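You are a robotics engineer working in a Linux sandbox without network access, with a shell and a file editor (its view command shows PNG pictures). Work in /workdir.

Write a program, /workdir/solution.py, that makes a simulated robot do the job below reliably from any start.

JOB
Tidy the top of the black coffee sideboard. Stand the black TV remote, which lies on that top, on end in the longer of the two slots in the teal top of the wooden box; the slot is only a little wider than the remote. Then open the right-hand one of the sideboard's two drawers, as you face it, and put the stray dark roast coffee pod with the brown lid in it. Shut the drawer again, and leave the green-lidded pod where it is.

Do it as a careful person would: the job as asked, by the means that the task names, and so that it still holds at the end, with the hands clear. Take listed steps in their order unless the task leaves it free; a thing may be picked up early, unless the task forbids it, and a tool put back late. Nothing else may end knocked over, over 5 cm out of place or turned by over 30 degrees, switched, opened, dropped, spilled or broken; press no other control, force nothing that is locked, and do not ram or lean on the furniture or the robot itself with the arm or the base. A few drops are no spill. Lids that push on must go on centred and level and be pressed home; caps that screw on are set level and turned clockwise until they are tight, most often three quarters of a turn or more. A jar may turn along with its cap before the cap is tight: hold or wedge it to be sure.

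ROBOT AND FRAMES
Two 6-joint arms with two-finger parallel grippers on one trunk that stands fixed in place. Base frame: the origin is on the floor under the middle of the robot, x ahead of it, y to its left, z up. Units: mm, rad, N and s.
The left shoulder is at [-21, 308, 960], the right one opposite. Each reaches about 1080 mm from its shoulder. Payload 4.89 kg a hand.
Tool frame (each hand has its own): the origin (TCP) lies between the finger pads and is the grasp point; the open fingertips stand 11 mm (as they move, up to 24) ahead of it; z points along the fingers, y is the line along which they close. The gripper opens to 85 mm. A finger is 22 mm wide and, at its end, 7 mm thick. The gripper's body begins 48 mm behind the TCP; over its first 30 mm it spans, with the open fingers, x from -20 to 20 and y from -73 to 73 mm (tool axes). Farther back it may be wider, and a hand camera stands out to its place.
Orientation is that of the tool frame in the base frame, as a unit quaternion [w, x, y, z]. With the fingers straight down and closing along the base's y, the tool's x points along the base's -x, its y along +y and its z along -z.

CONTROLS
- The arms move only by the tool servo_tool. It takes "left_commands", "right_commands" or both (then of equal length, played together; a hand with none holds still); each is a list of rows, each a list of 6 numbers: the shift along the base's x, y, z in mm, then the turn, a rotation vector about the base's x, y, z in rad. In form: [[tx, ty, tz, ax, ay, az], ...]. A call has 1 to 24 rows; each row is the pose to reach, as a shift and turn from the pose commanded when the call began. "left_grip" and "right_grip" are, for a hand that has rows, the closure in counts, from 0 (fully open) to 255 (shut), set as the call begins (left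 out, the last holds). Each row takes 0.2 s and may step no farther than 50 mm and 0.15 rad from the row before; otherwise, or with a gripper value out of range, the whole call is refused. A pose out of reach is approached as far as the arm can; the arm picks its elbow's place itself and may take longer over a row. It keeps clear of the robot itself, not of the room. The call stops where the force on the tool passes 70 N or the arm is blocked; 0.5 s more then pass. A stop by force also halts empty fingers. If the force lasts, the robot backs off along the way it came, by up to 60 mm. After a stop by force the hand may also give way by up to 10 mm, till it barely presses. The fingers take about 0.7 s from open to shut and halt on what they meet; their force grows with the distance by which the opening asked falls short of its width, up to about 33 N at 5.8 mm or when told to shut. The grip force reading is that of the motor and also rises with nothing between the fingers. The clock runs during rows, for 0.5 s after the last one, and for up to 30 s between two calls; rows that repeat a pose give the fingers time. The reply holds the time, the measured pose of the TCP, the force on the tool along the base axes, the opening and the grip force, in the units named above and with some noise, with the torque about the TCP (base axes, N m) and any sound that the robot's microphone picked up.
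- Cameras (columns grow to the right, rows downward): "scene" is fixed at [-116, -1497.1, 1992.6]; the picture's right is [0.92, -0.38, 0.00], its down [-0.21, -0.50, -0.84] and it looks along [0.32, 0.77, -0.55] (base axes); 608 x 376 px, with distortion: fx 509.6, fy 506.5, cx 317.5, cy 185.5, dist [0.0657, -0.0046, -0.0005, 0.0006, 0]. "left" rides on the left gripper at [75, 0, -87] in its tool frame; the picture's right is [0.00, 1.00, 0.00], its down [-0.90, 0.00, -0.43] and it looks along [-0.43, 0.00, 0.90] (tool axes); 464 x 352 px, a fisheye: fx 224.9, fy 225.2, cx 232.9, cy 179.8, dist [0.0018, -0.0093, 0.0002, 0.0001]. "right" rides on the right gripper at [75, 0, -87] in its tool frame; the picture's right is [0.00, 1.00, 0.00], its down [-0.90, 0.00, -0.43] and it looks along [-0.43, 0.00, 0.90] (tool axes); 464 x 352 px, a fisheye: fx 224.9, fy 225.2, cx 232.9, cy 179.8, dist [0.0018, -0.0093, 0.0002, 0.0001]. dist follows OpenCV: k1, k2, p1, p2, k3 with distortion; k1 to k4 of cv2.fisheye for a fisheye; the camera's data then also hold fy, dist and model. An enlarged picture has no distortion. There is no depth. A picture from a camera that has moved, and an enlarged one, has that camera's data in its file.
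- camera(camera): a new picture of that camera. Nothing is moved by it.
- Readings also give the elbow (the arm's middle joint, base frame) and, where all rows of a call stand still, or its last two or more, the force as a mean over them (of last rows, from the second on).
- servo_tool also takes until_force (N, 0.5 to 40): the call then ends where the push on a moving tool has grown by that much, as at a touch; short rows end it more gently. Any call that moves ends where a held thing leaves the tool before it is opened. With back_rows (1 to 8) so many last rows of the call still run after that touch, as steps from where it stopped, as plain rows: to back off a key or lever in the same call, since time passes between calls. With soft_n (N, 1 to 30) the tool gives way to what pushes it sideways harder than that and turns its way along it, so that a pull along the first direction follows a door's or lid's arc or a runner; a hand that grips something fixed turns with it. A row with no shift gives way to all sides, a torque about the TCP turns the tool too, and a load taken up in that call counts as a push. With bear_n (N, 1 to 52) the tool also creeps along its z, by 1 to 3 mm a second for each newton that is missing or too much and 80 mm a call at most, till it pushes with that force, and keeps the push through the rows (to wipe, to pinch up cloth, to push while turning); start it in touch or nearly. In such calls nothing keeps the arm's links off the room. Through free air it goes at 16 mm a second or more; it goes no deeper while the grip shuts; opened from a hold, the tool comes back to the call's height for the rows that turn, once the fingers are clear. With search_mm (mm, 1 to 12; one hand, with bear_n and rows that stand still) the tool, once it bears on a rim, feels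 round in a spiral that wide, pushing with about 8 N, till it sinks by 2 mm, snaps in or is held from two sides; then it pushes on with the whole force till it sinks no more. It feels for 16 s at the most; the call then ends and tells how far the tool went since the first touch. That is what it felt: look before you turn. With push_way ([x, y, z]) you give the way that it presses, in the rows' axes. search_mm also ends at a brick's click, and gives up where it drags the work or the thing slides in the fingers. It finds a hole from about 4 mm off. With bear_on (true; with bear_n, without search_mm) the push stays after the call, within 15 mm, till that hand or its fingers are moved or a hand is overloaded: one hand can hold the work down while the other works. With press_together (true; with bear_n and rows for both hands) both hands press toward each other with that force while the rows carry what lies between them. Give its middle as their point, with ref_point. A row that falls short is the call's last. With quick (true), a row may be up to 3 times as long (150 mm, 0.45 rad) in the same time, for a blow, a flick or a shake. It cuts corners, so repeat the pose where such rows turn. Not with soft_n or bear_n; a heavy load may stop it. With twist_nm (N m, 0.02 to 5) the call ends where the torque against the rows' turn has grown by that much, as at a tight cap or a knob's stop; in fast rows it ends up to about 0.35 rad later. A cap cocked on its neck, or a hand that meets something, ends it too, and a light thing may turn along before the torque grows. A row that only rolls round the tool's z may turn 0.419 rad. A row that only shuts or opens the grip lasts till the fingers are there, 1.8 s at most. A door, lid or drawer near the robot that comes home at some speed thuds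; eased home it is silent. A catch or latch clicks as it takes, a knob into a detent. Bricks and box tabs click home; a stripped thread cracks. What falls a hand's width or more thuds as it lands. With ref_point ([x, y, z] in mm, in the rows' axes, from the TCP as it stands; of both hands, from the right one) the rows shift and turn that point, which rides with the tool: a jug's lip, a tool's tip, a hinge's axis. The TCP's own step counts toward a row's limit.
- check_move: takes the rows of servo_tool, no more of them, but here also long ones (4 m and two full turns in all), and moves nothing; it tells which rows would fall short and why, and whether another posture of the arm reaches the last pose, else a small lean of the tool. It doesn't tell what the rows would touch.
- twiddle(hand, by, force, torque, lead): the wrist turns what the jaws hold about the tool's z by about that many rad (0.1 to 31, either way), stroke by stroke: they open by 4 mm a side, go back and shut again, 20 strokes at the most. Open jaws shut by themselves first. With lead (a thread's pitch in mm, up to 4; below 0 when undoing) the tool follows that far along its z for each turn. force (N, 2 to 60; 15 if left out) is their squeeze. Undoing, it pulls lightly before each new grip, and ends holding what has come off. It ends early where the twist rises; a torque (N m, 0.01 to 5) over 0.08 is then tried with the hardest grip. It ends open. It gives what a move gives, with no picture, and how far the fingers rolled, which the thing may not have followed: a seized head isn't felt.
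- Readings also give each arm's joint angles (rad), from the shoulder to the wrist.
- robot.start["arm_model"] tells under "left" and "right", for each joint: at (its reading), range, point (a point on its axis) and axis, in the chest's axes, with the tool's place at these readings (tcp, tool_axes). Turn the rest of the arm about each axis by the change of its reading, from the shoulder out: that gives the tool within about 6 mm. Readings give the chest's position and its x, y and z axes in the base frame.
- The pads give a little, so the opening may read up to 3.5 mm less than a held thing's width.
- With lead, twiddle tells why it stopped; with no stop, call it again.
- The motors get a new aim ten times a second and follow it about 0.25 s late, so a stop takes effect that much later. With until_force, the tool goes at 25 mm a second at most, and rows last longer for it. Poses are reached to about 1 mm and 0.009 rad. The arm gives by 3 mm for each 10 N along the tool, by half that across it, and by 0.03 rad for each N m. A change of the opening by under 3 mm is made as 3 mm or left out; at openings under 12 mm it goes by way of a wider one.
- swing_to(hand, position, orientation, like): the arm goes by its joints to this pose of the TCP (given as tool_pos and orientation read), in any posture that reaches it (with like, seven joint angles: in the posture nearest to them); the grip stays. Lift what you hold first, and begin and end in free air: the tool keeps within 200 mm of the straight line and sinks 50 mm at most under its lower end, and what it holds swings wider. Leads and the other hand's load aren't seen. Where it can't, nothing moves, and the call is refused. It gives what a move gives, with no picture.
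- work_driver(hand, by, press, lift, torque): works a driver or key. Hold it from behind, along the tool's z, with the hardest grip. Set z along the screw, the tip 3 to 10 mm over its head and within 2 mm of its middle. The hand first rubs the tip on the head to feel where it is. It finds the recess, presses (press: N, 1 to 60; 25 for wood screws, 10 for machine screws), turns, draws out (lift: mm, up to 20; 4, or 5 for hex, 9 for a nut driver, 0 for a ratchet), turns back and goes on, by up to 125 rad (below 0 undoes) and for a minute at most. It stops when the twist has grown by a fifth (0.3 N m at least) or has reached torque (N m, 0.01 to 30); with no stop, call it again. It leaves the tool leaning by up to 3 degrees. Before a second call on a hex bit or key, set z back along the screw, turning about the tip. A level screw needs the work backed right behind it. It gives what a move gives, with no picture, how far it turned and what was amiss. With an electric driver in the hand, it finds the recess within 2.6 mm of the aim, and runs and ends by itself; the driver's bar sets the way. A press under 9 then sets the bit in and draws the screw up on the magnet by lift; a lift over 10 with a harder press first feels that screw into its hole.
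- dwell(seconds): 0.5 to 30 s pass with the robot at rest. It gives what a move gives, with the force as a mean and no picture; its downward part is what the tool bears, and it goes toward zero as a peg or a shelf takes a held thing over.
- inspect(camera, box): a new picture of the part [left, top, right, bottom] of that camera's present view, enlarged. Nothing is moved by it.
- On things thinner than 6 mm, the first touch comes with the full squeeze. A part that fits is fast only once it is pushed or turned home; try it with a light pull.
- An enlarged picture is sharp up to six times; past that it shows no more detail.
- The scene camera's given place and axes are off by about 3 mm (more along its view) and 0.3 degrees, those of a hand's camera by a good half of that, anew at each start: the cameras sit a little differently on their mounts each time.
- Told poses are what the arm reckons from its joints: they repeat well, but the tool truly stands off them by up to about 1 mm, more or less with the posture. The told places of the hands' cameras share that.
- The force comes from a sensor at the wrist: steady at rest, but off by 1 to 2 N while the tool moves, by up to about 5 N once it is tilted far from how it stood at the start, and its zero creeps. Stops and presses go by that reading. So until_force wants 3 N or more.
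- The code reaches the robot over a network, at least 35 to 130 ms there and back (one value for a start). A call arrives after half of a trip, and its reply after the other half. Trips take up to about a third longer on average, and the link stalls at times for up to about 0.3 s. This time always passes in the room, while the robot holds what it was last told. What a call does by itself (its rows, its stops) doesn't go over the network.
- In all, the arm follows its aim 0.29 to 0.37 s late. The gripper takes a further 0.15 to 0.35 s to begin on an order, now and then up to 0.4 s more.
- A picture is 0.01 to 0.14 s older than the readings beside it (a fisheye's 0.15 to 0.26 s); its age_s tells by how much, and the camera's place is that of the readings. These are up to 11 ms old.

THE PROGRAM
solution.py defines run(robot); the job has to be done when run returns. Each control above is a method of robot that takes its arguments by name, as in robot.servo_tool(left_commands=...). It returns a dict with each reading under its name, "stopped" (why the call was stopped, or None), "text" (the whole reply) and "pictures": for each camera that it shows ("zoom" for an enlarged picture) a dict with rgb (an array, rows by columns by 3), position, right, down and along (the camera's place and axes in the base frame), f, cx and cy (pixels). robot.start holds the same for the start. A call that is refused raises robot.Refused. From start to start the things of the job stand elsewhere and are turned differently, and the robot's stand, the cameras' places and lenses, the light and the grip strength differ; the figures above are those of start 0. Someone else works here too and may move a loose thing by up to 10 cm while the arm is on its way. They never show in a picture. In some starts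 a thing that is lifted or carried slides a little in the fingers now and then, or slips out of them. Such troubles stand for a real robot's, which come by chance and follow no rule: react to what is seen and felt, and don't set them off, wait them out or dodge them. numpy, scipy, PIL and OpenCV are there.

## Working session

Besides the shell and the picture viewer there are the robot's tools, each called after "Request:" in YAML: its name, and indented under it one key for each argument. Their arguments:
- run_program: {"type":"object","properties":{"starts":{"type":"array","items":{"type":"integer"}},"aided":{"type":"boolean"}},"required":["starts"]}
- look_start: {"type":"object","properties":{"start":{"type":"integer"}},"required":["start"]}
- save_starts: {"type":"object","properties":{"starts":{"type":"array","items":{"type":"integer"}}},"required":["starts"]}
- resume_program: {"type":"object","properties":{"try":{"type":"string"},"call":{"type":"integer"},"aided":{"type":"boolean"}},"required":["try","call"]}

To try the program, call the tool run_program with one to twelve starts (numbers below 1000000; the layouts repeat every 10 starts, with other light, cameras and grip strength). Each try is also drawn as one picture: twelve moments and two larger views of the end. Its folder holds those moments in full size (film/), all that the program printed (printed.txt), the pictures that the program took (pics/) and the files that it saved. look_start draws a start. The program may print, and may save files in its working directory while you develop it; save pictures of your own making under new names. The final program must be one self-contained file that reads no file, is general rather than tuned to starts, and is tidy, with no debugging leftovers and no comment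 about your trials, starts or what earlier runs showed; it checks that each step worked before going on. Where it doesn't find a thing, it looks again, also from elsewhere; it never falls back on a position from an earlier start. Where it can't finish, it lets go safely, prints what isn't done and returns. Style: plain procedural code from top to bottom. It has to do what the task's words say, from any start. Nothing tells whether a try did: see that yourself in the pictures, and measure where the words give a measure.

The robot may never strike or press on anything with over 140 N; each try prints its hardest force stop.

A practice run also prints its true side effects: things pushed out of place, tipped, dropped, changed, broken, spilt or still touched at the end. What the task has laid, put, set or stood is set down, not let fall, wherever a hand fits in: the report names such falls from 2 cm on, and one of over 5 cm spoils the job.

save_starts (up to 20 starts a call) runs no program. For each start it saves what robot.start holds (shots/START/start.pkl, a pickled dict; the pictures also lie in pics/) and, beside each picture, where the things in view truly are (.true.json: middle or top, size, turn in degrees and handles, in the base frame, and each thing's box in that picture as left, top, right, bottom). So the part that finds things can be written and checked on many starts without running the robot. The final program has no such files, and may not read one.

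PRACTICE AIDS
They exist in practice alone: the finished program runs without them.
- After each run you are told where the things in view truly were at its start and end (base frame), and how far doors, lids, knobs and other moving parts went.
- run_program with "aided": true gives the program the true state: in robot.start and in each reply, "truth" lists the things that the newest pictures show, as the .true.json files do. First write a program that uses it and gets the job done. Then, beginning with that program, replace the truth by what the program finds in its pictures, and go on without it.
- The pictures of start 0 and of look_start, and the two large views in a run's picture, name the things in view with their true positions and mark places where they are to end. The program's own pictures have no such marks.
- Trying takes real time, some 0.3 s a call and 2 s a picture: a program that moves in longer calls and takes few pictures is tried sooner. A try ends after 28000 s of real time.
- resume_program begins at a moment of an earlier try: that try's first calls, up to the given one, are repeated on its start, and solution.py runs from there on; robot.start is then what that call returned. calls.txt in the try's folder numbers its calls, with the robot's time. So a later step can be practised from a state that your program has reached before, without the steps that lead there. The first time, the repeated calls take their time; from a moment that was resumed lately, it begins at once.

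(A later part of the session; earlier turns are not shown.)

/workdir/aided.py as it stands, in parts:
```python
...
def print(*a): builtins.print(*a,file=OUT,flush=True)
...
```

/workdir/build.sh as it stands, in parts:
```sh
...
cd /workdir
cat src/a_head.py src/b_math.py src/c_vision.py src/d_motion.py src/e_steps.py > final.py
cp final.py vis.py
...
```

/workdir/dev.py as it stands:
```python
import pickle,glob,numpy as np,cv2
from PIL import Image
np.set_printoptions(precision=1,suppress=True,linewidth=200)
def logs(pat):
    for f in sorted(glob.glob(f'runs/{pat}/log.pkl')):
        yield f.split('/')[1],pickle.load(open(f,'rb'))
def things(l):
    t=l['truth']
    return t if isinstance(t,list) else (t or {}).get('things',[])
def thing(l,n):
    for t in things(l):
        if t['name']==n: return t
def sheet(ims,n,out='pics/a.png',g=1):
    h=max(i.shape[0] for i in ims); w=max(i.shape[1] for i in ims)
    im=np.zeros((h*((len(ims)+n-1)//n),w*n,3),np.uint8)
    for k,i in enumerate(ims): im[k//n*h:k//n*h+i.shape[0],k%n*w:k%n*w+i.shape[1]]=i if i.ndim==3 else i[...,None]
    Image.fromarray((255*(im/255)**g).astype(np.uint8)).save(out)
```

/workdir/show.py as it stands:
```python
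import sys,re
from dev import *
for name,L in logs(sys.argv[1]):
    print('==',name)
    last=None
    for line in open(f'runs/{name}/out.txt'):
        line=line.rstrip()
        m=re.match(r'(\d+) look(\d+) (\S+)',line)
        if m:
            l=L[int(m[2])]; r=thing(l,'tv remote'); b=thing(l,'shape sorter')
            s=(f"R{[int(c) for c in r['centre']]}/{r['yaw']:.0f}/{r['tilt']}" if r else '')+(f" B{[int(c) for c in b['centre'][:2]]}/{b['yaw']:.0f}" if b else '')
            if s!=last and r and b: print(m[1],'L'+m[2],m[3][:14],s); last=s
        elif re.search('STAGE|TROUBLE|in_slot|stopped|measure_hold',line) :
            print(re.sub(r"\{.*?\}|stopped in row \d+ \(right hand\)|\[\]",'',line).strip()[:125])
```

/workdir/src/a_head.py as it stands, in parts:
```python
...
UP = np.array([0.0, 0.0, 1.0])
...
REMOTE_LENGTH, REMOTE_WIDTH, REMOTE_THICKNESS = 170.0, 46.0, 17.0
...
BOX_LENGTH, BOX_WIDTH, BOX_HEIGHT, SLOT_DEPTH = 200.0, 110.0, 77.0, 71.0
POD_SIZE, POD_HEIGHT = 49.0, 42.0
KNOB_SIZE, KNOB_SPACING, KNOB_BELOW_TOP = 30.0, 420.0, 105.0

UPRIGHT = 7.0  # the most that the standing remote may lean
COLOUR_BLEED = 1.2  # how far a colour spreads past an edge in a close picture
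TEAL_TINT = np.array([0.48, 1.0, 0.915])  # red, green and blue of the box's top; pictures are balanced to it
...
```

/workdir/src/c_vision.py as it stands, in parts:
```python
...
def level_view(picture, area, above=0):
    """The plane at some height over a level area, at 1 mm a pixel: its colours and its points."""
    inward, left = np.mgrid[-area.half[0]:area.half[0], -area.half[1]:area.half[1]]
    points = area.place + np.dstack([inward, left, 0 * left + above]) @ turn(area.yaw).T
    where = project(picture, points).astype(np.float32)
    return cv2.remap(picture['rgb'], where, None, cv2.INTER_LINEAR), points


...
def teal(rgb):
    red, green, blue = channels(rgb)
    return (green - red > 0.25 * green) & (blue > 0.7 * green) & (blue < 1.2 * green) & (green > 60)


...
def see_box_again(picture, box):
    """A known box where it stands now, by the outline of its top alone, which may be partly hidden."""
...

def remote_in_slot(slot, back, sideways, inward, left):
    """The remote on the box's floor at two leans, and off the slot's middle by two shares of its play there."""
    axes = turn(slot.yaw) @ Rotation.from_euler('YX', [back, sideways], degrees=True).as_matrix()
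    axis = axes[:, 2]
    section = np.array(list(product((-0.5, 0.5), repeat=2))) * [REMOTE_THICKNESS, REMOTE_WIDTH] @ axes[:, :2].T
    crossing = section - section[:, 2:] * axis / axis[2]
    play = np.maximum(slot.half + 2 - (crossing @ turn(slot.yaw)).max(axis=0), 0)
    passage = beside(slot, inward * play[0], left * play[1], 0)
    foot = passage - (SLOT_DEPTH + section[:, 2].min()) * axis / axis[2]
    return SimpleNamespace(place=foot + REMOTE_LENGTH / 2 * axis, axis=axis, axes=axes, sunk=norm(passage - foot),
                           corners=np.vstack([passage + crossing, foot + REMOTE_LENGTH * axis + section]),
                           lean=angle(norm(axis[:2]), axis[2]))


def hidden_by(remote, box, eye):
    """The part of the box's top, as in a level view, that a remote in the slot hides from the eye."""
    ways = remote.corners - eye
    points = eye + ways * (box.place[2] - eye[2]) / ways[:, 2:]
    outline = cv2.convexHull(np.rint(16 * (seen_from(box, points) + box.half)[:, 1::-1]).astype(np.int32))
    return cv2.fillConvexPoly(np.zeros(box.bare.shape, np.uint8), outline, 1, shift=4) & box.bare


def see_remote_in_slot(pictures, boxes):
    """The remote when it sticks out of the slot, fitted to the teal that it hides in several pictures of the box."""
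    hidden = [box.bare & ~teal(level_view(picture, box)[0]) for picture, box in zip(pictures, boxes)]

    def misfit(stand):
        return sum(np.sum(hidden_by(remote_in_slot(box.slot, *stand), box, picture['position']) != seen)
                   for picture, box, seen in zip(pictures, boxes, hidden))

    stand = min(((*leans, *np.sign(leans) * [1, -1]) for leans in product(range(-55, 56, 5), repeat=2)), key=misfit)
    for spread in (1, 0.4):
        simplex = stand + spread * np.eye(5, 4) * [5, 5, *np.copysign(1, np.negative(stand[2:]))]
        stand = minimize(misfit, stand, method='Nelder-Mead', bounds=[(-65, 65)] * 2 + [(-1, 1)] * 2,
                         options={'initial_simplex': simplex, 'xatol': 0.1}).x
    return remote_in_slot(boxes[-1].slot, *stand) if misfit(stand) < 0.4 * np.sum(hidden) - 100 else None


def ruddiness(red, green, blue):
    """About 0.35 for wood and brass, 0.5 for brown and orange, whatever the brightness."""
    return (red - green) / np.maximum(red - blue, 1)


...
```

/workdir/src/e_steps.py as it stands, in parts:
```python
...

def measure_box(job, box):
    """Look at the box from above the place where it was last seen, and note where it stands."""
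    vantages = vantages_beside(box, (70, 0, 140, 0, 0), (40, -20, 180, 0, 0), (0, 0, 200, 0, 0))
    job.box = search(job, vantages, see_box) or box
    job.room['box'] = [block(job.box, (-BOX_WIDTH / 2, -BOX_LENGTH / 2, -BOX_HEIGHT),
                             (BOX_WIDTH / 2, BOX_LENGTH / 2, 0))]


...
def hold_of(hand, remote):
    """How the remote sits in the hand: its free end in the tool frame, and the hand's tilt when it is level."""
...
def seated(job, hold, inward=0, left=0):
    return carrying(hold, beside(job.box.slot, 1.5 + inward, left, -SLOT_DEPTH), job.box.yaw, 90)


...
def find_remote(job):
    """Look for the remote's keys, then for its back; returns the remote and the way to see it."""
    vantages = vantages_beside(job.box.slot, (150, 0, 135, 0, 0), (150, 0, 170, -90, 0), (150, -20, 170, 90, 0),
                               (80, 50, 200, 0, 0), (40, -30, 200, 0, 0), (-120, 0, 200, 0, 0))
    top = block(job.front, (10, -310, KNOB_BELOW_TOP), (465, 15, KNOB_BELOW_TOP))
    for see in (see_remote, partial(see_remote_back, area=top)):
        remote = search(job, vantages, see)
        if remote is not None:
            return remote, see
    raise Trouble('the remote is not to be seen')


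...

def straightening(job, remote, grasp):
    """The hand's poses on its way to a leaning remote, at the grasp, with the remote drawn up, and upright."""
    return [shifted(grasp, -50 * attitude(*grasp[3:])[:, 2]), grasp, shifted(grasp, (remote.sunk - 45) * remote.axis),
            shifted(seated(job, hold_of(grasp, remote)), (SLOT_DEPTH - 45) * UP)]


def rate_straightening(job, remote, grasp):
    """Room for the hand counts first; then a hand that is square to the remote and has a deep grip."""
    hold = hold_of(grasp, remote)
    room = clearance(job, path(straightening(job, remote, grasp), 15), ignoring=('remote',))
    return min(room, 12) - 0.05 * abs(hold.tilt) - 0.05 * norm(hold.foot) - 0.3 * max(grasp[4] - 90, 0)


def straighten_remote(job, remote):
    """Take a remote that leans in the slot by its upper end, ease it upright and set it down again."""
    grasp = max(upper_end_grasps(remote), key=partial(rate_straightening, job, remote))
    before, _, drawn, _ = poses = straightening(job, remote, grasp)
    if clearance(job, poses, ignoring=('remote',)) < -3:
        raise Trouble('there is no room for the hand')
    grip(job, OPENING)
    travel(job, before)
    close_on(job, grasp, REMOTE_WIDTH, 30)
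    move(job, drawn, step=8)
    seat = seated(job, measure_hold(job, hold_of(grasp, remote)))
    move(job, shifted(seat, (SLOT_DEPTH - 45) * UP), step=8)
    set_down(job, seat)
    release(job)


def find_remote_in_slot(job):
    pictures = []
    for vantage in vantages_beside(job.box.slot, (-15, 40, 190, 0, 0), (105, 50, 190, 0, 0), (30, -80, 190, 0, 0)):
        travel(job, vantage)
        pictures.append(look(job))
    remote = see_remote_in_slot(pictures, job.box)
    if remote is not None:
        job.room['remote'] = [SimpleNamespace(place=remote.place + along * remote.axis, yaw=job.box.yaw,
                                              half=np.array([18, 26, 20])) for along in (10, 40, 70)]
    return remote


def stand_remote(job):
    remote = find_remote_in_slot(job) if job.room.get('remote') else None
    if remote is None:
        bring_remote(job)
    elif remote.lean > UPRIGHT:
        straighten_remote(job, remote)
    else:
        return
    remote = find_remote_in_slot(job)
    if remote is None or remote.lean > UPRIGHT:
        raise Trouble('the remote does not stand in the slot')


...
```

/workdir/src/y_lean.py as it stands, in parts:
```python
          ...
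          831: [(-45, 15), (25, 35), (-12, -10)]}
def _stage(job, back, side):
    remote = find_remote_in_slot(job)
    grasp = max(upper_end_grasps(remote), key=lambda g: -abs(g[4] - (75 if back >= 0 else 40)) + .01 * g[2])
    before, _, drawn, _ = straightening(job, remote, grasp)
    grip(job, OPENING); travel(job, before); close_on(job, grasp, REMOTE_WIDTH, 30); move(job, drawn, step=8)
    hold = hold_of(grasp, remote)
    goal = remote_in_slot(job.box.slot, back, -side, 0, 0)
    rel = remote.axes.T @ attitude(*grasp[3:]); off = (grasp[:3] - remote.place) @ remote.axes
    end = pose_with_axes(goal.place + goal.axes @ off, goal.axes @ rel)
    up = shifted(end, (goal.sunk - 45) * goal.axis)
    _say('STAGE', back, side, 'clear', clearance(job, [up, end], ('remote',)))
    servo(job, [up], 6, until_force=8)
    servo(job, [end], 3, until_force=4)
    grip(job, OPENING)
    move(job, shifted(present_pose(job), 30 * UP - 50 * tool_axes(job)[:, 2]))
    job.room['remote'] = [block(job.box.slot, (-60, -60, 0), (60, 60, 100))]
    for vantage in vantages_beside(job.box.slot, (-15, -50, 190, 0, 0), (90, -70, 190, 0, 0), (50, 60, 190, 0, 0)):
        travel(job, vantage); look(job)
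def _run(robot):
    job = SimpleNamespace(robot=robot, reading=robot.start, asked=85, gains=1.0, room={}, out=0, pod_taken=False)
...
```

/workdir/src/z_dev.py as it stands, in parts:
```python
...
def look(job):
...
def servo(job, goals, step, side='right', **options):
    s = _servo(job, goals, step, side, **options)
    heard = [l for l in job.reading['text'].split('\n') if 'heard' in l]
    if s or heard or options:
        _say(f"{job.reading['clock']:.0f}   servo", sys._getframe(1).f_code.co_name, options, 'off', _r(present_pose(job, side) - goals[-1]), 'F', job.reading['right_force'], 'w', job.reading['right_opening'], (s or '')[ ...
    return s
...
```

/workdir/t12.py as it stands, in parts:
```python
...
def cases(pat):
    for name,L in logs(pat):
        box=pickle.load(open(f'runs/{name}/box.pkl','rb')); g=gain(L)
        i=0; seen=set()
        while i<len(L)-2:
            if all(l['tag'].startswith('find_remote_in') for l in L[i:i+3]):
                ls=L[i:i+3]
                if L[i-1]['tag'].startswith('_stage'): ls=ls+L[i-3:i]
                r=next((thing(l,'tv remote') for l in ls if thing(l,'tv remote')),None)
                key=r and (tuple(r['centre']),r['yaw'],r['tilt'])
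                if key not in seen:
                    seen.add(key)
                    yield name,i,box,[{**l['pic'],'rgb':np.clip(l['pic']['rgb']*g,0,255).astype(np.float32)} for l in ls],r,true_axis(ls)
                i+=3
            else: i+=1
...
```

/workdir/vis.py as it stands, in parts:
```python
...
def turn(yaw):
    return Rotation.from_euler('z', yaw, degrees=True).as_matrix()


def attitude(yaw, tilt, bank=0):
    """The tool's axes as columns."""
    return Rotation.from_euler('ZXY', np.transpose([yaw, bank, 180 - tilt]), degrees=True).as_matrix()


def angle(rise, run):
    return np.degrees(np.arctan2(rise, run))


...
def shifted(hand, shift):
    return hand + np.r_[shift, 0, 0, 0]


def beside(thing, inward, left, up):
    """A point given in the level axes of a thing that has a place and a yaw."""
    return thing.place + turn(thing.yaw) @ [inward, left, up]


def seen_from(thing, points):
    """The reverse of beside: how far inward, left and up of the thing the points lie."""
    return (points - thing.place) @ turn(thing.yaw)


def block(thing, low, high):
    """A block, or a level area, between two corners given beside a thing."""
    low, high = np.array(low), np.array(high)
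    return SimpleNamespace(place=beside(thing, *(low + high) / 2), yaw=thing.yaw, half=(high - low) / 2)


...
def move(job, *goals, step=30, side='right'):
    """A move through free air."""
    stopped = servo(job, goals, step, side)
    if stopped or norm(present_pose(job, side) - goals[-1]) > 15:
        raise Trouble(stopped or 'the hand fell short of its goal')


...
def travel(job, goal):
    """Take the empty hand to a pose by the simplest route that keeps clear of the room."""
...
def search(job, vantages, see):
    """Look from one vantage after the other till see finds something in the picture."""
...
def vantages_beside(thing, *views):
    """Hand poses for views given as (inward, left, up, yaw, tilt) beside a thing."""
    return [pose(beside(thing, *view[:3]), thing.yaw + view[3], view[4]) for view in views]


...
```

```bash
cd /workdir && python3 - <<'EOF'
def sub(p,a,b):
    s=open(p).read(); assert s.count(a)==1,(p,a,s.count(a)); open(p,'w').write(s.replace(a,b))
sub('src/a_head.py',"UPRIGHT = 7.0  # the most that the standing remote may lean\n","")
sub('src/a_head.py',"POD_SIZE, POD_HEIGHT = 49.0, 42.0\n","""UPRIGHT, WEDGED_BACK, WEDGED_SIDEWAYS = 7.0, 37.0, 42.0  # the remote's lean in the slot: allowed and utmost
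POD_SIZE, POD_HEIGHT = 49.0, 42.0
""")
s=open('src/c_vision.py').read()
i=s.index('def remote_in_slot('); j=s.index('def ruddiness(')
s=s[:i]+'''def remote_in_slot(slot, back, sideways, inward, left):
    """The remote on the box's floor at two leans, and off the slot's middle by two shares of its play there.

    Its corners are those of the part that sticks out, drawn in a little for the rounded edges.
    """
    axes = turn(slot.yaw) @ Rotation.from_euler('YX', [back, sideways], degrees=True).as_matrix()
    axis = axes[:, 2]
    square = np.array(list(product((-0.5, 0.5), repeat=2)))
    sections = np.array([square * [REMOTE_THICKNESS - less, REMOTE_WIDTH - less] @ axes[:, :2].T for less in (0, 5.5)])
    crossings = sections - sections[..., 2:] * axis / axis[2]
    play = np.maximum(slot.half + 1 - (crossings[0] @ turn(slot.yaw)).max(axis=0), 2)
    passage = beside(slot, inward * play[0], left * play[1], 0)
    sunk = (SLOT_DEPTH + sections[0, :, 2].min()) / axis[2]
    corners = passage + np.vstack([crossings[1], sections[1] + (REMOTE_LENGTH - 2 - sunk) * axis])
    return SimpleNamespace(place=passage + (REMOTE_LENGTH / 2 - sunk) * axis, axis=axis, axes=axes,
                           sunk=sunk, lean=angle(norm(axis[:2]), axis[2]), corners=corners)


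def hidden_by(remote, box, eye):
    """The teal, as in a level view of the box's top, that a remote in the slot hides from the eye."""
    ways = remote.corners - eye
    points = eye + ways * (box.place[2] - eye[2]) / ways[:, 2:]
    outline = cv2.convexHull(np.rint(16 * (seen_from(box, points) + box.half)[:, 1::-1]).astype(np.int32))
    return cv2.fillConvexPoly(np.zeros(box.bare.shape, np.uint8), outline, 1, shift=4) & box.bare


def see_remote_in_slot(pictures, boxes):
    """The remote when it sticks out of the slot, fitted to the teal that it hides in several pictures of the box."""
    hidden = [box.bare & ~teal(level_view(picture, box)[0]) for picture, box in zip(pictures, boxes)]
    utmost = np.array([WEDGED_BACK, WEDGED_SIDEWAYS, 1, -1])

    def misfit(shares):
        return sum(np.sum(hidden_by(remote_in_slot(box.slot, *shares * utmost), box, picture['position']) != seen)
                   for picture, box, seen in zip(pictures, boxes, hidden))

    shares = min((np.r_[leans, np.sign(leans)] for leans in product(np.arange(-7, 8) / 7, repeat=2)), key=misfit)
    for spread in (1, 0.4):
        simplex = shares - spread * np.eye(5, 4) * np.copysign([0.14, 0.14, 1, 1], shares)
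        shares = minimize(misfit, shares, method='Nelder-Mead', bounds=[(-1, 1)] * 4,
                          options={'initial_simplex': simplex, 'xatol': 0.01}).x
    return remote_in_slot(boxes[-1].slot, *shares * utmost) if misfit(shares) < 0.4 * np.sum(hidden) - 50 else None


'''+s[j:]
open('src/c_vision.py','w').write(s)

sub('src/e_steps.py','''def measure_box(job, box):
    """Look at the box from above the place where it was last seen, and note where it stands."""
    vantages = vantages_beside(box, (70, 0, 140, 0, 0), (40, -20, 180, 0, 0), (0, 0, 200, 0, 0))
    job.box = search(job, vantages, see_box) or box
    job.room['box'] = [block(job.box, (-BOX_WIDTH / 2, -BOX_LENGTH / 2, -BOX_HEIGHT),
                             (BOX_WIDTH / 2, BOX_LENGTH / 2, 0))]
''','''def place_box(job, box):
    job.box = box
    job.room['box'] = [block(box, (-BOX_WIDTH / 2, -BOX_LENGTH / 2, -BOX_HEIGHT), (BOX_WIDTH / 2, BOX_LENGTH / 2, 0))]


def measure_box(job, box):
    """Look at the box from above the place where it was last seen, and note where it stands."""
    vantages = vantages_beside(box, (70, 0, 140, 0, 0), (40, -20, 180, 0, 0), (0, 0, 200, 0, 0))
    place_box(job, search(job, vantages, see_box) or box)
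''')
s=open('src/e_steps.py').read()
i=s.index('def straightening('); j=s.index('def rate_straightening(')
s=s[:i]+'''def straightening(job, remote, grasp):
    """The hand's poses before a leaning remote, at the grasp, with the remote eased off the rim, and with it upright."""
    drawn = shifted(grasp, (remote.sunk - SLOT_DEPTH + 25) * remote.axis)
    upright = shifted(seated(job, hold_of(grasp, remote)), 25 * UP)
    return [shifted(grasp, -50 * attitude(*grasp[3:])[:, 2]), grasp, 0.6 * drawn + 0.4 * upright, upright]


'''+s[j:]
s=s.replace("    before, _, drawn, _ = poses = straightening(job, remote, grasp)","    before, _, eased, _ = poses = straightening(job, remote, grasp)")
s=s.replace("    move(job, drawn, step=8)\n","    move(job, eased, step=8)\n").replace("    move(job, shifted(seat, (SLOT_DEPTH - 45) * UP), step=8)","    move(job, shifted(seat, 25 * UP), step=8)")
i=s.index('def find_remote_in_slot('); j=s.index("    if remote is not None:\n        job.room['remote'] = [SimpleNamespace")
s=s[:i]+'''def find_remote_in_slot(job):
    """Look at the slot from three sides; returns the remote if it sticks out of it."""
    pictures, boxes = [], []
    for view in ((-15, -50, 190, 0, 0), (90, -70, 190, 0, 0), (50, 60, 190, 0, 0)):
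        travel(job, *vantages_beside(job.box.slot, view))
        pictures.append(look(job))
        place_box(job, see_box_again(pictures[-1], job.box) or job.box)
        boxes.append(job.box)
    remote = see_remote_in_slot(pictures, boxes)
'''+s[j:]
open('src/e_steps.py','w').write(s)
s=open('src/y_lean.py').read()
s=s.replace("""    for vantage in vantages_beside(job.box.slot, (-15, -50, 190, 0, 0), (90, -70, 190, 0, 0), (50, 60, 190, 0, 0)):
        travel(job, vantage); look(job)
""","")
s=s.replace("    remote = find_remote_in_slot(job)\n","    remote = job.last\n")
s=s.replace("def _stage(","""_find = find_remote_in_slot
def find_remote_in_slot(job):
    job.last = _find(job); return job.last
def _stage(""")
s=s.replace("remote_in_slot(job.box.slot, back, -side, 0, 0)","remote_in_slot(job.box.slot, back, -side, .5 * np.sign(back), .5 * np.sign(side))")
s=s.replace("servo(job, [end], 3, until_force=4)","servo(job, [shifted(end, 3 * UP)], 3, until_force=4)")
i=s.index('_LEANS'); j=s.index('_find =')
s=s[:i]+"""_LEANS = {861: [(25, 25), (-25, 0), (0, -32)], 820: [(25, 0), (-25, 25), (12, 8)], 848: [(25, -25), (-25, -25), (0, 32)],
          831: [(-8, 0), (20, 28), (0, -20)]}
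"""+s[j:]
open('src/y_lean.py','w').write(s)
s=open('t12.py').read()
s=s.replace("ls=ls+L[i-3:i]","ls=L[i-3:i]+ls")
open('t12.py','w').write(s)
EOF
./build.sh src/z_dev.py src/y_lean.py; python3 t12.py '014*' | awk -F'|' '{print substr($1,1,8) $2}' | tr -d 'array()' | tr -s ' ' ; python3 show.py 014_start1 | sed -n '14,80p' | cut -c1-110 | grep -v set_down
```

```text
1029 final.py
t0 12 3 [2.3, 0.3, 0.2], [ -4., 3., 100.], 3 3
t0 21 3 [ 0.2, -7.3, -2.4], [45., 63., 63.], 51 5
t0 25 3 [ 0.8, -0.2, -0.4], [60., 3., 80.], 37 0
t0 32 3 [ 2.2, -0.7, 0. ], [ -3., 2., 100.], 2 2
t1 13 3 [ 0.7, -2.6, 0.7], [ -3., 2., 100.], 2 2
t1 22 3 [-0.4, -2.2, 0.1], [60., 1., 80.], 37 0
t1 42 3 None 
t1 52 3 [-2. , -1.3, 0.1], [ 1., 0., 100.], 1 1
t1 61 3 [-1. , -2.7, 1.4], [-58., 40., 71.], 45 2
t1 65 3 [ 3.1, -2.8, 1. ], [ -4., 2., 100.], 3 3
t1 74 3 [ 2. , -2.8, 2.2], [56., 12., 82.], 35 3
t1 78 3 [ 2.2, -0.3, 0.3], [ -2., -1., 100.], 1 2
t2 13 3 [0.4, 0.3, 0.7], [ 1., 1., 100.], 1 1
t2 22 3 [0.7, 1.3, 0.1], [ 54., -42., 73.], 43 3
t2 26 3 [ 1. , -0.5, 0.7], [ 0., 2., 100.], 1 1
t2 35 3 [-0.1, -3.2, 0.5], [-57., -33., 75.], 41 2
t2 39 3 [-0.2, 1.8, 0.8], [ 1., -2., 100.], 1 1
t2 48 3 [ 0.1, -4.7, 0.6], [-1., 66., 75.], 41 1
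t2 52 3 [ 0.8, -1.3, 0.8], [ 1., 2., 100.], 1 1
t3 10 3 None 
t3 20 3 [ 2.3, 0.1, -1.6], [ -0., -1., 100.], 1 1
t3 29 3 [ 0.9, -2.1, -1.7], [-60., 2., 80.], 37 
t3 33 3 [ 0.3, -1. , -1.2], [ -1., 2., 100.], 1 1
t3 42 3 [ 2.3, -2. , -1. ], [49., 54., 68.], 47 1
t3 46 3 [ 5.6, -0.6, -1.2], [ -4., 1., 100.], 3 3
STAGE 45 0 clear 33.13946753667619
101   servo _stage  off [16.2, 0.2, 16.1, -0.1, -0.1, 0.1] F [-1.2, -3.6, -0.8] w 46.1 : the forc
107 L19 _stage<<lambda R[631, -263, 1000]/-89/53 B[622, -309]/91
find_remote_in_slot None
160 L34 measure_hold<g R[631, -264, 1000]/-89/53 B[622, -309]/91
measure_hold ([118.7, -0.0, 16.5], -0.5, '')
167 L35 measure_hold<g R[791, -263, 1040]/-89/1 B[599, -307]/101
measure_hold ([119.2, -0.0, 16.6], -0.7, '')
172 L36 measure_hold<g R[629, -264, 1125]/-90/90 B[599, -307]/101
measure_hold ([118.8, 0.0, 19.8], -2.0, '')
181 L37 measure_hold<g R[631, -264, 1107]/-90/89 B[599, -307]/101
measure_hold ([119.2, -0.0, 19.3], -1.8, '')
189 L38 measure_hold<g R[631, -263, 1107]/-90/89 B[599, -307]/101
measure_hold ([118.6, -0.0, 20.2], -2.0, '')
197 L39 measure_hold<g R[636, -264, 1107]/-90/89 B[599, -307]/101
measure_hold ([119.3, -0.0, 19.1], -1.7, '')
205 L40 measure_hold<g R[625, -264, 1108]/-89/89 B[599, -307]/101
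measure_hold ([118.7, -0.0, 19.4], -1.8, '')
213 L41 measure_hold<g R[631, -256, 1107]/-89/89 B[599, -307]/101
measure_hold ([118.8, -0.0, 19.4], -1.8, '')
TROUBLE Trouble('the remote would not go into the slot')
244 L42 find_remote_in R[791, -263, 928]/-90/0 B[599, -307]/101
find_remote_in_slot None
264 L49 measure_hold<g R[791, -265, 929]/-91/0 B[599, -307]/101
measure_hold ([119.1, -0.0, 14.0], 0.6, '')
268 L50 measure_hold<g R[750, -231, 947]/-80/0 B[599, -307]/101
measure_hold ([119.3, 0.0, 14.2], 0.6, '')
274 L51 measure_hold<g R[591, -260, 1114]/-79/90 B[599, -307]/101
measure_hold ([119.2, 0.0, 16.3], -0.2, '')
292 L52 find_remote_in R[591, -261, 1012]/-80/90 B[599, -307]/101
find_remote_in_slot ([587.1, -259.8, 1012.4], [4.6, 1.6, 99.9], 2.8)
find_remote_in_slot ([588.7, -259.3, 1012.2], [2.5, 0.6, 100.0], 1.5)
STAGE -30 30 clear 35.22678799008779
331 L58 _stage<<lambda R[581, -259, 1000]/-100/127 B[601, -311]/100
find_remote_in_slot ([570.6, -251.3, 1008.4], [-48.1, 33.0, 81.2], 35.7)
356 L64 measure_hold<g R[568, -249, 1021]/-96/127 B[600, -311]/100
measure_hold ([129.9, -0.0, 101.1], -38.6, '')
372 L65 find_remote_in R[594, -268, 1012]/-82/90 B[600, -311]/100
find_remote_in_slot ([590.1, -264.4, 1012.9], [4.7, -1.8, 99.9], 2.9)
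find_remote_in_slot ([589.3, -264.3, 1012.9], [5.2, -1.6, 99.9], 3.1)
STAGE 15 10 clear 49.731630783644434
402   servo _stage  off [1.0, 0.1, 2.9, 0.0, 0.1, -0.2] F [-0.7, -5.6, -1.2] w 46.7 : the force
409 L71 _stage<<lambda R[602, -266, 1000]/-80/53 B[600, -311]/100
```

```bash
cd /workdir && cat > t15.py <<'EOF'
from t12 import *
from vis import *
name,i,box,ps,r,a=[c for c in cases('014_start1') if c[1]==22][0]
ps=ps[:3]; bs=[see_box_again(p,box) for p in ps]
rng=np.random.default_rng(0); n=0; bad=[]
lv=vis.level_view
for k in range(150):
    c=beside(bs[0],rng.uniform(-50,50),rng.uniform(-60,95),8.5); yaw=rng.uniform(0,180)
    cs=c+np.array(list(product((-84,84),(-21,21),(-6,6))))@turn(yaw).T
    hid=[hidden_by(SimpleNamespace(corners=cs),b,p['position']) for p,b in zip(ps,bs)]
    it=iter(hid)
    vis.level_view=lambda p,b:(next(it),None); vis.teal=lambda h:h==0
    f=vis.see_remote_in_slot(ps,bs)
    if f: bad.append((np.round(seen_from(bs[0].slot,c)),round(yaw),round(f.lean)))
print(len(bad),bad)
EOF
time python3 t15.py
```

```text
6 [(array([ 45., -37.,   8.]), 136, 50), (array([38., 17.,  8.]), 120, 37), (array([ 48., -31.,   8.]), 136, 46), (array([42., 19.,  8.]), 32, 46), (array([49., 21.,  8.]), 140, 41), (array([-30.,  42.,   8.]), 121, 54)]
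real	0m18.413s
user	0m18.369s
sys	0m0.091s
```

Request:
run_program:
  starts: [10,11,12,13]
  aided: true

```text
start 10: the program ran to its end; ended at 253 s after 176 calls; force stops 0; side effects: none; picture: runs/015_start10/film.png
truly, at the start (base frame, mm): tv remote middle [861.0, -319.0, 928.0], turned -23.0 degrees; long sorter hole top [630.0, -261.0, 926.0], turned 90.0 degrees; coffee pod drawer middle [645.0, -120.0, 802.0], slid to 0.0 (shut 0.0, open 288.0); dark roast coffee pod middle [534.0, -159.0, 941.0], turned -82.0 degrees; brew button middle [588.0, 15.0, 1114.0], slid to -0.0 (shut 0.0, open 2.0); cup size dial middle [575.0, -72.0, 1137.0], turned to 0.0 degrees (shut 0.0, open 100.0); brewer lid middle [683.0, -30.0, 1200.0], turned to -0.0 degrees (shut 0.0, open 80.0); shape sorter middle [630.0, -310.0, 958.0], turned 90.0 degrees; pod coffee brewer middle [710.0, 32.0, 1050.0], turned -90.0 degrees; frother button middle [570.0, 310.0, 941.0], slid to -0.0 (shut 0.0, open 2.0); brewer water tank middle [765.0, 115.0, 1042.0], turned -90.0 degrees; volume down button middle [855.0, -333.0, 938.0], slid to -0.0 (shut 0.0, open 2.0); milk frother base middle [630.0, 310.0, 943.0], turned -90.0 degrees
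truly, at the end (base frame, mm): tv remote middle [628.0, -257.0, 1012.0], turned 89.0 degrees; coffee pod drawer middle [645.0, -120.0, 802.0], slid to 0.0 (shut 0.0, open 288.0); dark roast coffee pod middle [534.0, -159.0, 941.0], turned -82.0 degrees; brewer lid middle [683.0, -30.0, 1200.0], turned to -0.0 degrees (shut 0.0, open 80.0); cup size dial middle [575.0, -72.0, 1137.0], turned to 0.0 degrees (shut 0.0, open 100.0); volume down button middle [618.0, -256.0, 1027.0], slid to -0.0 (shut 0.0, open 2.0); volume up button middle [618.0, -256.0, 997.0], slid to -0.0 (shut 0.0, open 2.0); pod coffee brewer middle [710.0, 32.0, 1050.0], turned -90.0 degrees; brew button middle [588.0, 15.0, 1114.0], slid to -0.0 (shut 0.0, open 2.0); shape sorter middle [631.0, -307.0, 958.0], turned 90.0 degrees; pod coffee brewer plug middle [928.0, -130.0, 1060.0], turned -90.0 degrees; frother button middle [570.0, 310.0, 941.0], slid to -0.0 (shut 0.0, open 2.0); pod coffee brewer cord middle [897.0, -115.0, 954.0]; milk frother base middle [630.0, 310.0, 943.0], turned -90.0 degrees; brewer water tank middle [765.0, 115.0, 1042.0], turned -90.0 degrees; decaf coffee pod middle [570.0, 470.0, 941.0], turned -90.0 degrees
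truly, parts that move: coffee pod drawer slides from 0 (shut) to 288 (open) mm: 0 at the start, 0 to 0 on the way, 0 at the end; brew button slides from 0 (shut) to 2 (open) mm: -0 at the start, -0 to -0 on the way, -0 at the end; cup size dial turns from 0 (shut) to 100 (open) degrees: 0 at the start, 0 to 0 on the way, 0 at the end; brewer lid turns from 0 (shut) to 80 (open) degrees: -0 at the start, -0 to -0 on the way, -0 at the end; frother button slides from 0 (shut) to 2 (open) mm: -0 at the start, -0 to -0 on the way, -0 at the end; volume down button slides from 0 (shut) to 2 (open) mm: -0 at the start, -0 to -0 on the way, -0 at the end; volume up button slides from 0 (shut) to 2 (open) mm: -0 at the start, -0 to 0.2 on the way, -0 at the end; remote power button slides from 0 (shut) to 2 (open) mm: -0 at the start, -0 to -0 on the way, -0 at the end

start 11: the program ran to its end; ended at 261 s after 179 calls; force stops 0; side effects: none; picture: runs/015_start11/film.png
truly, at the start (base frame, mm): tv remote middle [820.0, -315.0, 928.0], turned -132.0 degrees; coffee pod drawer middle [645.0, -120.0, 802.0], slid to 0.0 (shut 0.0, open 288.0); dark roast coffee pod middle [550.0, -157.0, 941.0], turned 59.0 degrees; brew button middle [588.0, 15.0, 1114.0], slid to -0.0 (shut 0.0, open 2.0); cup size dial middle [575.0, -72.0, 1137.0], turned to 0.0 degrees (shut 0.0, open 100.0); brewer lid middle [683.0, -30.0, 1200.0], turned to -0.0 degrees (shut 0.0, open 80.0); pod coffee brewer middle [710.0, 32.0, 1050.0], turned -90.0 degrees; shape sorter middle [630.0, -310.0, 958.0], turned 90.0 degrees; brewer water tank middle [765.0, 115.0, 1042.0], turned -90.0 degrees; frother button middle [570.0, 310.0, 941.0], slid to -0.0 (shut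 0.0, open 2.0); milk frother base middle [630.0, 310.0, 943.0], turned -90.0 degrees
truly, at the end (base frame, mm): tv remote middle [630.0, -263.0, 1012.0], turned -89.0 degrees; coffee pod drawer middle [645.0, -120.0, 802.0], slid to 0.0 (shut 0.0, open 288.0); dark roast coffee pod middle [550.0, -157.0, 941.0], turned 59.0 degrees; remote power button middle [621.0, -263.0, 1067.0], slid to -0.0 (shut 0.0, open 2.0); brewer lid middle [683.0, -30.0, 1200.0], turned to -0.0 degrees (shut 0.0, open 80.0); cup size dial middle [575.0, -72.0, 1137.0], turned to 0.0 degrees (shut 0.0, open 100.0); volume up button middle [621.0, -263.0, 1027.0], slid to -0.0 (shut 0.0, open 2.0); volume down button middle [621.0, -263.0, 997.0], slid to -0.0 (shut 0.0, open 2.0); pod coffee brewer middle [710.0, 32.0, 1050.0], turned -90.0 degrees; brew button middle [588.0, 15.0, 1114.0], slid to -0.0 (shut 0.0, open 2.0); shape sorter middle [630.0, -310.0, 958.0], turned 90.0 degrees; pod coffee brewer plug middle [928.0, -130.0, 1060.0], turned -90.0 degrees; frother button middle [570.0, 310.0, 941.0], slid to -0.0 (shut 0.0, open 2.0); pod coffee brewer cord middle [897.0, -115.0, 954.0]; milk frother base middle [630.0, 310.0, 943.0], turned -90.0 degrees; brewer water tank middle [765.0, 115.0, 1042.0], turned -90.0 degrees
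truly, parts that move: coffee pod drawer slides from 0 (shut) to 288 (open) mm: 0 at the start, 0 to 0 on the way, 0 at the end; brew button slides from 0 (shut) to 2 (open) mm: -0 at the start, -0 to -0 on the way, -0 at the end; cup size dial turns from 0 (shut) to 100 (open) degrees: 0 at the start, 0 to 0 on the way, 0 at the end; brewer lid turns from 0 (shut) to 80 (open) degrees: -0 at the start, -0 to -0 on the way, -0 at the end; frother button slides from 0 (shut) to 2 (open) mm: -0 at the start, -0 to -0 on the way, -0 at the end; volume down button slides from 0 (shut) to 2 (open) mm: -0 at the start, -0 to -0 on the way, -0 at the end; volume up button slides from 0 (shut) to 2 (open) mm: -0 at the start, -0 to -0 on the way, -0 at the end; remote power button slides from 0 (shut) to 2 (open) mm: -0 at the start, -0 to -0 on the way, -0 at the end

start 12: the program ran to its end; ended at 347 s after 237 calls; force stops 0; side effects: none; picture: runs/015_start12/film.png
truly, at the start (base frame, mm): tv remote middle [848.0, -202.0, 928.0], turned 109.0 degrees; coffee pod drawer middle [645.0, -120.0, 802.0], slid to 0.0 (shut 0.0, open 288.0); dark roast coffee pod middle [547.0, -162.0, 941.0], turned 154.0 degrees; cup size dial middle [575.0, -72.0, 1137.0], turned to 0.0 degrees (shut 0.0, open 100.0); brew button middle [588.0, 15.0, 1114.0], slid to -0.0 (shut 0.0, open 2.0); brewer lid middle [683.0, -30.0, 1200.0], turned to -0.0 degrees (shut 0.0, open 80.0); shape sorter middle [630.0, -310.0, 958.0], turned 90.0 degrees; pod coffee brewer middle [710.0, 32.0, 1050.0], turned -90.0 degrees; brewer water tank middle [765.0, 115.0, 1042.0], turned -90.0 degrees; frother button middle [570.0, 310.0, 941.0], slid to -0.0 (shut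 0.0, open 2.0)
truly, at the end (base frame, mm): tv remote middle [632.0, -267.0, 1012.0], turned -89.0 degrees; coffee pod drawer middle [645.0, -120.0, 802.0], slid to 0.0 (shut 0.0, open 288.0); dark roast coffee pod middle [547.0, -162.0, 941.0], turned 154.0 degrees; remote power button middle [623.0, -267.0, 1067.0], slid to -0.0 (shut 0.0, open 2.0); brewer lid middle [683.0, -30.0, 1200.0], turned to -0.0 degrees (shut 0.0, open 80.0); cup size dial middle [575.0, -72.0, 1137.0], turned to 0.0 degrees (shut 0.0, open 100.0); volume up button middle [623.0, -267.0, 1027.0], slid to -0.0 (shut 0.0, open 2.0); volume down button middle [623.0, -267.0, 997.0], slid to -0.0 (shut 0.0, open 2.0); pod coffee brewer middle [710.0, 32.0, 1050.0], turned -90.0 degrees; brew button middle [588.0, 15.0, 1114.0], slid to -0.0 (shut 0.0, open 2.0); shape sorter middle [631.0, -312.0, 958.0], turned 90.0 degrees; pod coffee brewer plug middle [928.0, -130.0, 1060.0], turned -90.0 degrees; frother button middle [570.0, 310.0, 941.0], slid to -0.0 (shut 0.0, open 2.0); pod coffee brewer cord middle [897.0, -115.0, 954.0]; milk frother base middle [630.0, 310.0, 943.0], turned -90.0 degrees; brewer water tank middle [765.0, 115.0, 1042.0], turned -90.0 degrees
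truly, parts that move: coffee pod drawer slides from 0 (shut) to 288 (open) mm: 0 at the start, 0 to 0 on the way, 0 at the end; cup size dial turns from 0 (shut) to 100 (open) degrees: 0 at the start, 0 to 0 on the way, 0 at the end; brew button slides from 0 (shut) to 2 (open) mm: -0 at the start, -0 to -0 on the way, -0 at the end; brewer lid turns from 0 (shut) to 80 (open) degrees: -0 at the start, -0 to -0 on the way, -0 at the end; frother button slides from 0 (shut) to 2 (open) mm: -0 at the start, -0 to -0 on the way, -0 at the end; remote power button slides from 0 (shut) to 2 (open) mm: -0 at the start, -0 to -0 on the way, -0 at the end; volume up button slides from 0 (shut) to 2 (open) mm: -0 at the start, -0 to -0 on the way, -0 at the end; volume down button slides from 0 (shut) to 2 (open) mm: -0 at the start, -0 to -0 on the way, -0 at the end
44 stand_rem slip
92 stand_rem slip
233 stand_rem slip

start 13: the program ran to its end; ended at 211 s after 153 calls; force stops 0; side effects: none; picture: runs/015_start13/film.png
truly, at the start (base frame, mm): tv remote middle [831.0, -317.0, 928.0], turned -176.0 degrees; coffee pod drawer middle [645.0, -120.0, 802.0], slid to 0.0 (shut 0.0, open 288.0); dark roast coffee pod middle [550.0, -200.0, 941.0], turned -90.0 degrees; brew button middle [588.0, 15.0, 1114.0], slid to -0.0 (shut 0.0, open 2.0); brewer lid middle [683.0, -30.0, 1200.0], turned to -0.0 degrees (shut 0.0, open 80.0); pod coffee brewer middle [710.0, 32.0, 1050.0], turned -90.0 degrees; brewer water tank middle [765.0, 115.0, 1042.0], turned -90.0 degrees; shape sorter middle [630.0, -310.0, 958.0], turned 90.0 degrees; frother button middle [570.0, 310.0, 941.0], slid to -0.0 (shut 0.0, open 2.0); milk frother base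 middle [630.0, 310.0, 943.0], turned -90.0 degrees; remote power button middle [835.0, -372.0, 938.0], slid to -0.0 (shut 0.0, open 2.0); volume up button middle [832.0, -332.0, 938.0], slid to -0.0 (shut 0.0, open 2.0)
truly, at the end (base frame, mm): tv remote middle [628.0, -258.0, 1012.0], turned -91.0 degrees; coffee pod drawer middle [645.0, -120.0, 802.0], slid to 0.0 (shut 0.0, open 288.0); dark roast coffee pod middle [550.0, -200.0, 941.0], turned -90.0 degrees; remote power button middle [619.0, -258.0, 1067.0], slid to -0.0 (shut 0.0, open 2.0); brewer lid middle [683.0, -30.0, 1200.0], turned to -0.0 degrees (shut 0.0, open 80.0); cup size dial middle [575.0, -72.0, 1137.0], turned to 0.0 degrees (shut 0.0, open 100.0); volume up button middle [619.0, -258.0, 1027.0], slid to -0.0 (shut 0.0, open 2.0); volume down button middle [619.0, -258.0, 997.0], slid to -0.0 (shut 0.0, open 2.0); pod coffee brewer middle [710.0, 32.0, 1050.0], turned -90.0 degrees; brew button middle [588.0, 15.0, 1114.0], slid to -0.0 (shut 0.0, open 2.0); shape sorter middle [630.0, -310.0, 958.0], turned 90.0 degrees; pod coffee brewer plug middle [928.0, -130.0, 1060.0], turned -90.0 degrees; frother button middle [570.0, 310.0, 941.0], slid to -0.0 (shut 0.0, open 2.0); pod coffee brewer cord middle [897.0, -115.0, 954.0]; milk frother base middle [630.0, 310.0, 943.0], turned -90.0 degrees; brewer water tank middle [765.0, 115.0, 1042.0], turned -90.0 degrees
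truly, parts that move: coffee pod drawer slides from 0 (shut) to 288 (open) mm: 0 at the start, 0 to 0 on the way, 0 at the end; brew button slides from 0 (shut) to 2 (open) mm: -0 at the start, -0 to -0 on the way, -0 at the end; brewer lid turns from 0 (shut) to 80 (open) degrees: -0 at the start, -0 to -0 on the way, -0 at the end; frother button slides from 0 (shut) to 2 (open) mm: -0 at the start, -0 to -0 on the way, -0 at the end; remote power button slides from 0 (shut) to 2 (open) mm: -0 at the start, -0 to -0 on the way, -0 at the end; volume up button slides from 0 (shut) to 2 (open) mm: -0 at the start, -0 to -0 on the way, -0 at the end; volume down button slides from 0 (shut) to 2 (open) mm: -0 at the start, -0 to -0 on the way, -0 at the end; cup size dial turns from 0 (shut) to 100 (open) degrees: 0 at the start, 0 to 0 on the way, 0 at the end
```

```bash
cd /workdir && python3 show.py '015*' | grep -v "set_down\|measure_hold\|L0 " | sed 's/find_remote_in_slot/  fit/; s/find_remote_in//; s/ clear.*//' | cut -c1-100; grep -l click runs/015*/out.txt
```

```text
== 015_start10
72 L12  R[631, -262, 1012]/90/90 B[630, -310]/90
  fit ([629.6, -265.5, 1014.0], [-0.2, 4.2, 99.9], 2.4)
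STAGE 25 25
99 L15  R[640, -257, 999]/111/53 B[630, -310]/90
  fit ([636.9, -261.7, 999.1], [49.0, 58.3, 64.8], 49.6)
132 L19  R[635, -259, 1012]/91/90 B[630, -310]/90
  fit ([635.8, -258.5, 1013.6], [-3.1, -1.1, 99.9], 1.9)
STAGE -25 0
150   servo _stage  off [-6.2, -0.1, 12.2, 0.3, 0.2, -0.2] F [4.3, -1.2, -2.9] w 46.4 : the force
157 L22  R[640, -256, 999]/111/53 B[630, -310]/90
  fit ([639.4, -258.3, 1001.2], [52.3, 49.8, 69.2], 46.2)
188 L26  R[642, -262, 1012]/90/90 B[631, -310]/90
  fit ([640.3, -262.8, 1013.2], [-0.2, 0.1, 100.0], 0.1)
STAGE 0 -32
209   servo _stage  off [-0.6, -1.7, 3.6, -0.1, 0.1, -0.6] F [4.3, -0.5, -3.5] w 46.0 : the force
216 L29  R[630, -274, 1013]/90/90 B[631, -307]/90
  fit ([630.2, -276.2, 1014.6], [-2.9, -45.0, 89.3], 26.8)
248 L33  R[628, -257, 1012]/89/90 B[631, -307]/90
  fit ([626.2, -259.8, 1014.0], [-1.6, 3.6, 99.9], 2.2)
== 015_start11
70 L13  R[629, -261, 1012]/-90/90 B[630, -310]/90
  fit ([629.6, -260.8, 1012.9], [-1.5, 2.6, 100.0], 1.7)
STAGE 25 0
91   servo _stage  off [5.6, -0.1, 10.8, 0.1, -0.1, 0.2] F [1.8, -3.9, -1.1] w 45.9 : the force
98 L16  R[640, -262, 1000]/-90/53 B[630, -310]/90
  fit ([638.8, -260.5, 1000.3], [60.1, 0.7, 79.9], 37.0)
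131 L20  R[630, -261, 1012]/-90/90 B[630, -310]/90
  fit ([630.0, -262.1, 1013.4], [-1.8, 4.6, 99.9], 2.8)
STAGE -25 25
159 L23  R[619, -255, 1000]/-109/127 B[630, -310]/90
  fit ([617.6, -255.4, 1001.3], [-49.1, 52.1, 69.8], 45.7)
196 L27  R[633, -258, 1012]/-91/90 B[630, -310]/90
  fit ([634.1, -258.7, 1013.3], [-1.7, 4.2, 99.9], 2.6)
STAGE 12 8
223 L30  R[640, -264, 1000]/-90/53 B[630, -310]/90
  fit ([639.0, -262.9, 1000.6], [60.2, -1.5, 79.9], 37.0)
256 L34  R[630, -263, 1012]/-89/90 B[630, -310]/90
  fit ([629.1, -261.9, 1012.4], [1.0, 0.2, 100.0], 0.6)
== 015_start12
44   servo move  off [-66.0, -10.2, -0.4, -160.0, -0.2, -0.1] F [-0.3, 0.2, 0.2] w 30.1 : the held
TROUBLE Trouble(': the held thing left the tool; the commanded pose is now the measured one')
57 L10  R[838, -215, 928]/110/0 B[630, -310]/90
  fit None
92   servo move  off [-30.8, -34.1, 0.9, -83.4, 0.1, -0.2] F [-0.4, 0.0, 1.1] w 30.4 : the held
TROUBLE Trouble(': the held thing left the tool; the commanded pose is now the measured one')
102 L19  R[800, -261, 928]/167/0 B[630, -310]/90
  fit None
157 L29  R[630, -264, 1012]/-90/90 B[630, -310]/90
  fit ([631.2, -263.1, 1009.8], [0.0, -0.2, 100.0], 0.1)
STAGE 25 -25
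176   servo _stage  off [-37.9, 39.9, 15.9, 8.9, 21.8, -18.1] F [0.2, 1.5, 1.4] w 46.1 : the force
177   servo _stage  off [-26.2, 27.5, 34.1, 8.9, 21.1, -17.5] F [1.6, 1.5, 2.5] w 46.1 : the force
184 L32  R[640, -265, 1012]/-91/91 B[630, -310]/90
  fit ([641.4, -265.6, 1010.0], [-3.1, 0.2, 100.0], 1.8)
STAGE -25 -25
212 L35  R[618, -270, 1002]/-76/127 B[630, -310]/90
  fit ([618.8, -272.9, 1000.0], [-56.6, -34.3, 75.0], 41.4)
233   servo move  off [-17.3, -11.7, -7.3, 3.6, 10.6, 4.5] F [1.0, 1.1, 1.0] w 30.4 : the held
TROUBLE Trouble(': the held thing left the tool; the commanded pose is now the measured one')
242 L39  R[620, -267, 1000]/-90/127 B[631, -312]/90
  fit ([621.4, -267.6, 997.9], [-60.1, 0.1, 79.9], 36.9)
276 L43  R[634, -264, 1012]/-90/90 B[631, -312]/90
  fit ([635.7, -263.1, 1010.0], [-0.4, -0.8, 100.0], 0.5)
STAGE 0 32
306 L46  R[623, -252, 1006]/-90/95 B[631, -312]/90
  fit ([619.8, -253.4, 1005.7], [-1.0, 62.4, 78.1], 38.6)
341 L50  R[632, -267, 1012]/-89/90 B[631, -312]/90
  fit ([634.1, -267.3, 1009.9], [-1.3, 0.2, 100.0], 0.7)
== 015_start13
68 L12  R[626, -263, 1012]/-90/90 B[630, -310]/90
  fit ([626.7, -266.0, 1008.5], [-1.9, 2.1, 100.0], 1.6)
STAGE -8 0
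85   servo _stage  off [-1.2, -0.2, 12.7, 0.2, 0.0, 0.4] F [0.6, 0.9, 1.2] w 30.4 : the held
91 L15  R[641, -261, 1000]/-90/53 B[630, -310]/90
  fit ([641.1, -262.3, 996.3], [60.0, -1.8, 80.0], 36.9)
121 L19  R[628, -265, 1012]/-90/90 B[630, -310]/90
  fit ([629.0, -266.9, 1008.1], [-1.1, 0.4, 100.0], 0.7)
STAGE 20 28
138   servo _stage  off [-32.7, -46.9, 16.4, -8.2, 19.1, 21.3] F [0.5, 1.9, 2.1] w 46.0 : the force
139   servo _stage  off [-23.5, -31.7, 34.3, -7.7, 18.2, 20.1] F [1.0, 1.2, 1.8] w 46.0 : the force
146 L22  R[634, -271, 1012]/-87/90 B[630, -310]/90
  fit ([633.1, -273.7, 1008.5], [1.2, 2.5, 100.0], 1.6)
STAGE 0 -20
174 L25  R[633, -277, 1015]/-90/90 B[630, -310]/90
  fit ([633.9, -278.2, 1010.5], [-0.6, -35.5, 93.5], 20.8)
206 L29  R[628, -258, 1012]/-91/90 B[630, -310]/90
  fit ([629.7, -260.6, 1008.3], [-1.8, 1.4, 100.0], 1.3)
```

```bash
cd /workdir && cat > t15.py <<'EOF'
from t12 import *
from vis import *
import re
name,i,box,ps,r,a=[c for c in cases('015_start11')][0]
ps=ps[:3]; bs=[see_box_again(p,box) for p in ps]
src=open('vis.py').read()
body=src[src.index('def see_remote_in_slot'):src.index('def ruddiness')]
body=re.sub(r"    return remote_in_slot\(boxes\[-1\].slot, \*shares \* utmost\) if .*","    return remote_in_slot(boxes[-1].slot, *shares * utmost),(misfit(shares)+50)/max(1,np.sum(hidden))",body)
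exec(body,vis.__dict__)
print('real',[round(vis.see_remote_in_slot(p[:3],[see_box_again(q,b) for q in p[:3]])[1],2) for n,i,b,p,r,a in cases('015*') if r['centre'][2]>950])
def fit(cs):
    it=iter([hidden_by(SimpleNamespace(corners=cs),b,p['position']) for p,b in zip(ps,bs)])
    vis.level_view=lambda p,b:(next(it),None); vis.teal=lambda h:h==0
    return vis.see_remote_in_slot(ps,bs)
for back,side,tw in [(0,0,t) for t in (-23,-15,-8,8,15,23)]+[(5,0,0),(10,0,0),(-10,0,0),(0,10,0),(0,-10,0),(20,0,15),(20,30,-15),(10,-35,15),(-10,35,15)]:
    ax=Rotation.from_euler('YXZ',[back,side,tw],degrees=True).as_matrix()
    sec=np.array(list(product((-5.75,5.75),(-20.25,20.25))))@ax[:,:2].T
    cs=bs[0].slot.place+np.vstack([sec-sec[:,2:]*ax[:,2]/ax[2,2],sec+(168-71/ax[2,2])*ax[:,2]])
    f,m=fit(cs); print((back,side,tw),round(f.lean),round(np.degrees(np.arccos(min(1,f.axis@ax[:,2])))),round(m,2),end='; ')
rng=np.random.default_rng(0); ms=[]
for k in range(150):
    c=beside(bs[0],rng.uniform(-50,50),rng.uniform(-60,95),8.5); yaw=rng.uniform(0,180)
    ms.append(fit(c+np.array(list(product((-84,84),(-21,21),(-6,6))))@turn(yaw).T)[1])
print('\nflat',np.round(np.sort(ms)[:12],2).tolist())
EOF
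python3 t15.py
```

```text
real [np.float64(0.07), np.float64(0.05), np.float64(0.05), np.float64(0.06), np.float64(0.08), np.float64(0.09), np.float64(0.08), np.float64(0.09), np.float64(0.04), np.float64(0.07), np.float64(0.08), np.float64(0.07), np.float64(0.05), np.float64(0.06), np.float64(0.08), np.float64(0.1), np.float64(0.06), np.float64(0.03), np.float64(0.06), np.float64(0.38), np.float64(0.05), np.float64(0.09), np.float64(0.04), np.float64(0.09), np.float64(0.06), np.float64(0.1), np.float64(0.11)]
(0, 0, -23) 9 9 0.33; (0, 0, -15) 2 2 0.26; (0, 0, -8) 2 2 0.15; (0, 0, 8) 2 2 0.1; (0, 0, 15) 1 1 0.17; (0, 0, 23) 4 4 0.23; (5, 0, 0) 4 2 0.04; (10, 0, 0) 3 8 0.09; (-10, 0, 0) 4 6 0.16; (0, 10, 0) 4 7 0.06; (0, -10, 0) 5 5 0.16; (20, 0, 15) 12 8 0.11; (20, 30, -15) 38 4 0.2; (10, -35, 15) 27 11 0.24; (-10, 35, 15) 37 7 0.37; 
flat [0.22, 0.28, 0.35, 0.35, 0.4, 0.4, 0.41, 0.41, 0.42, 0.43, 0.43, 0.44]
```

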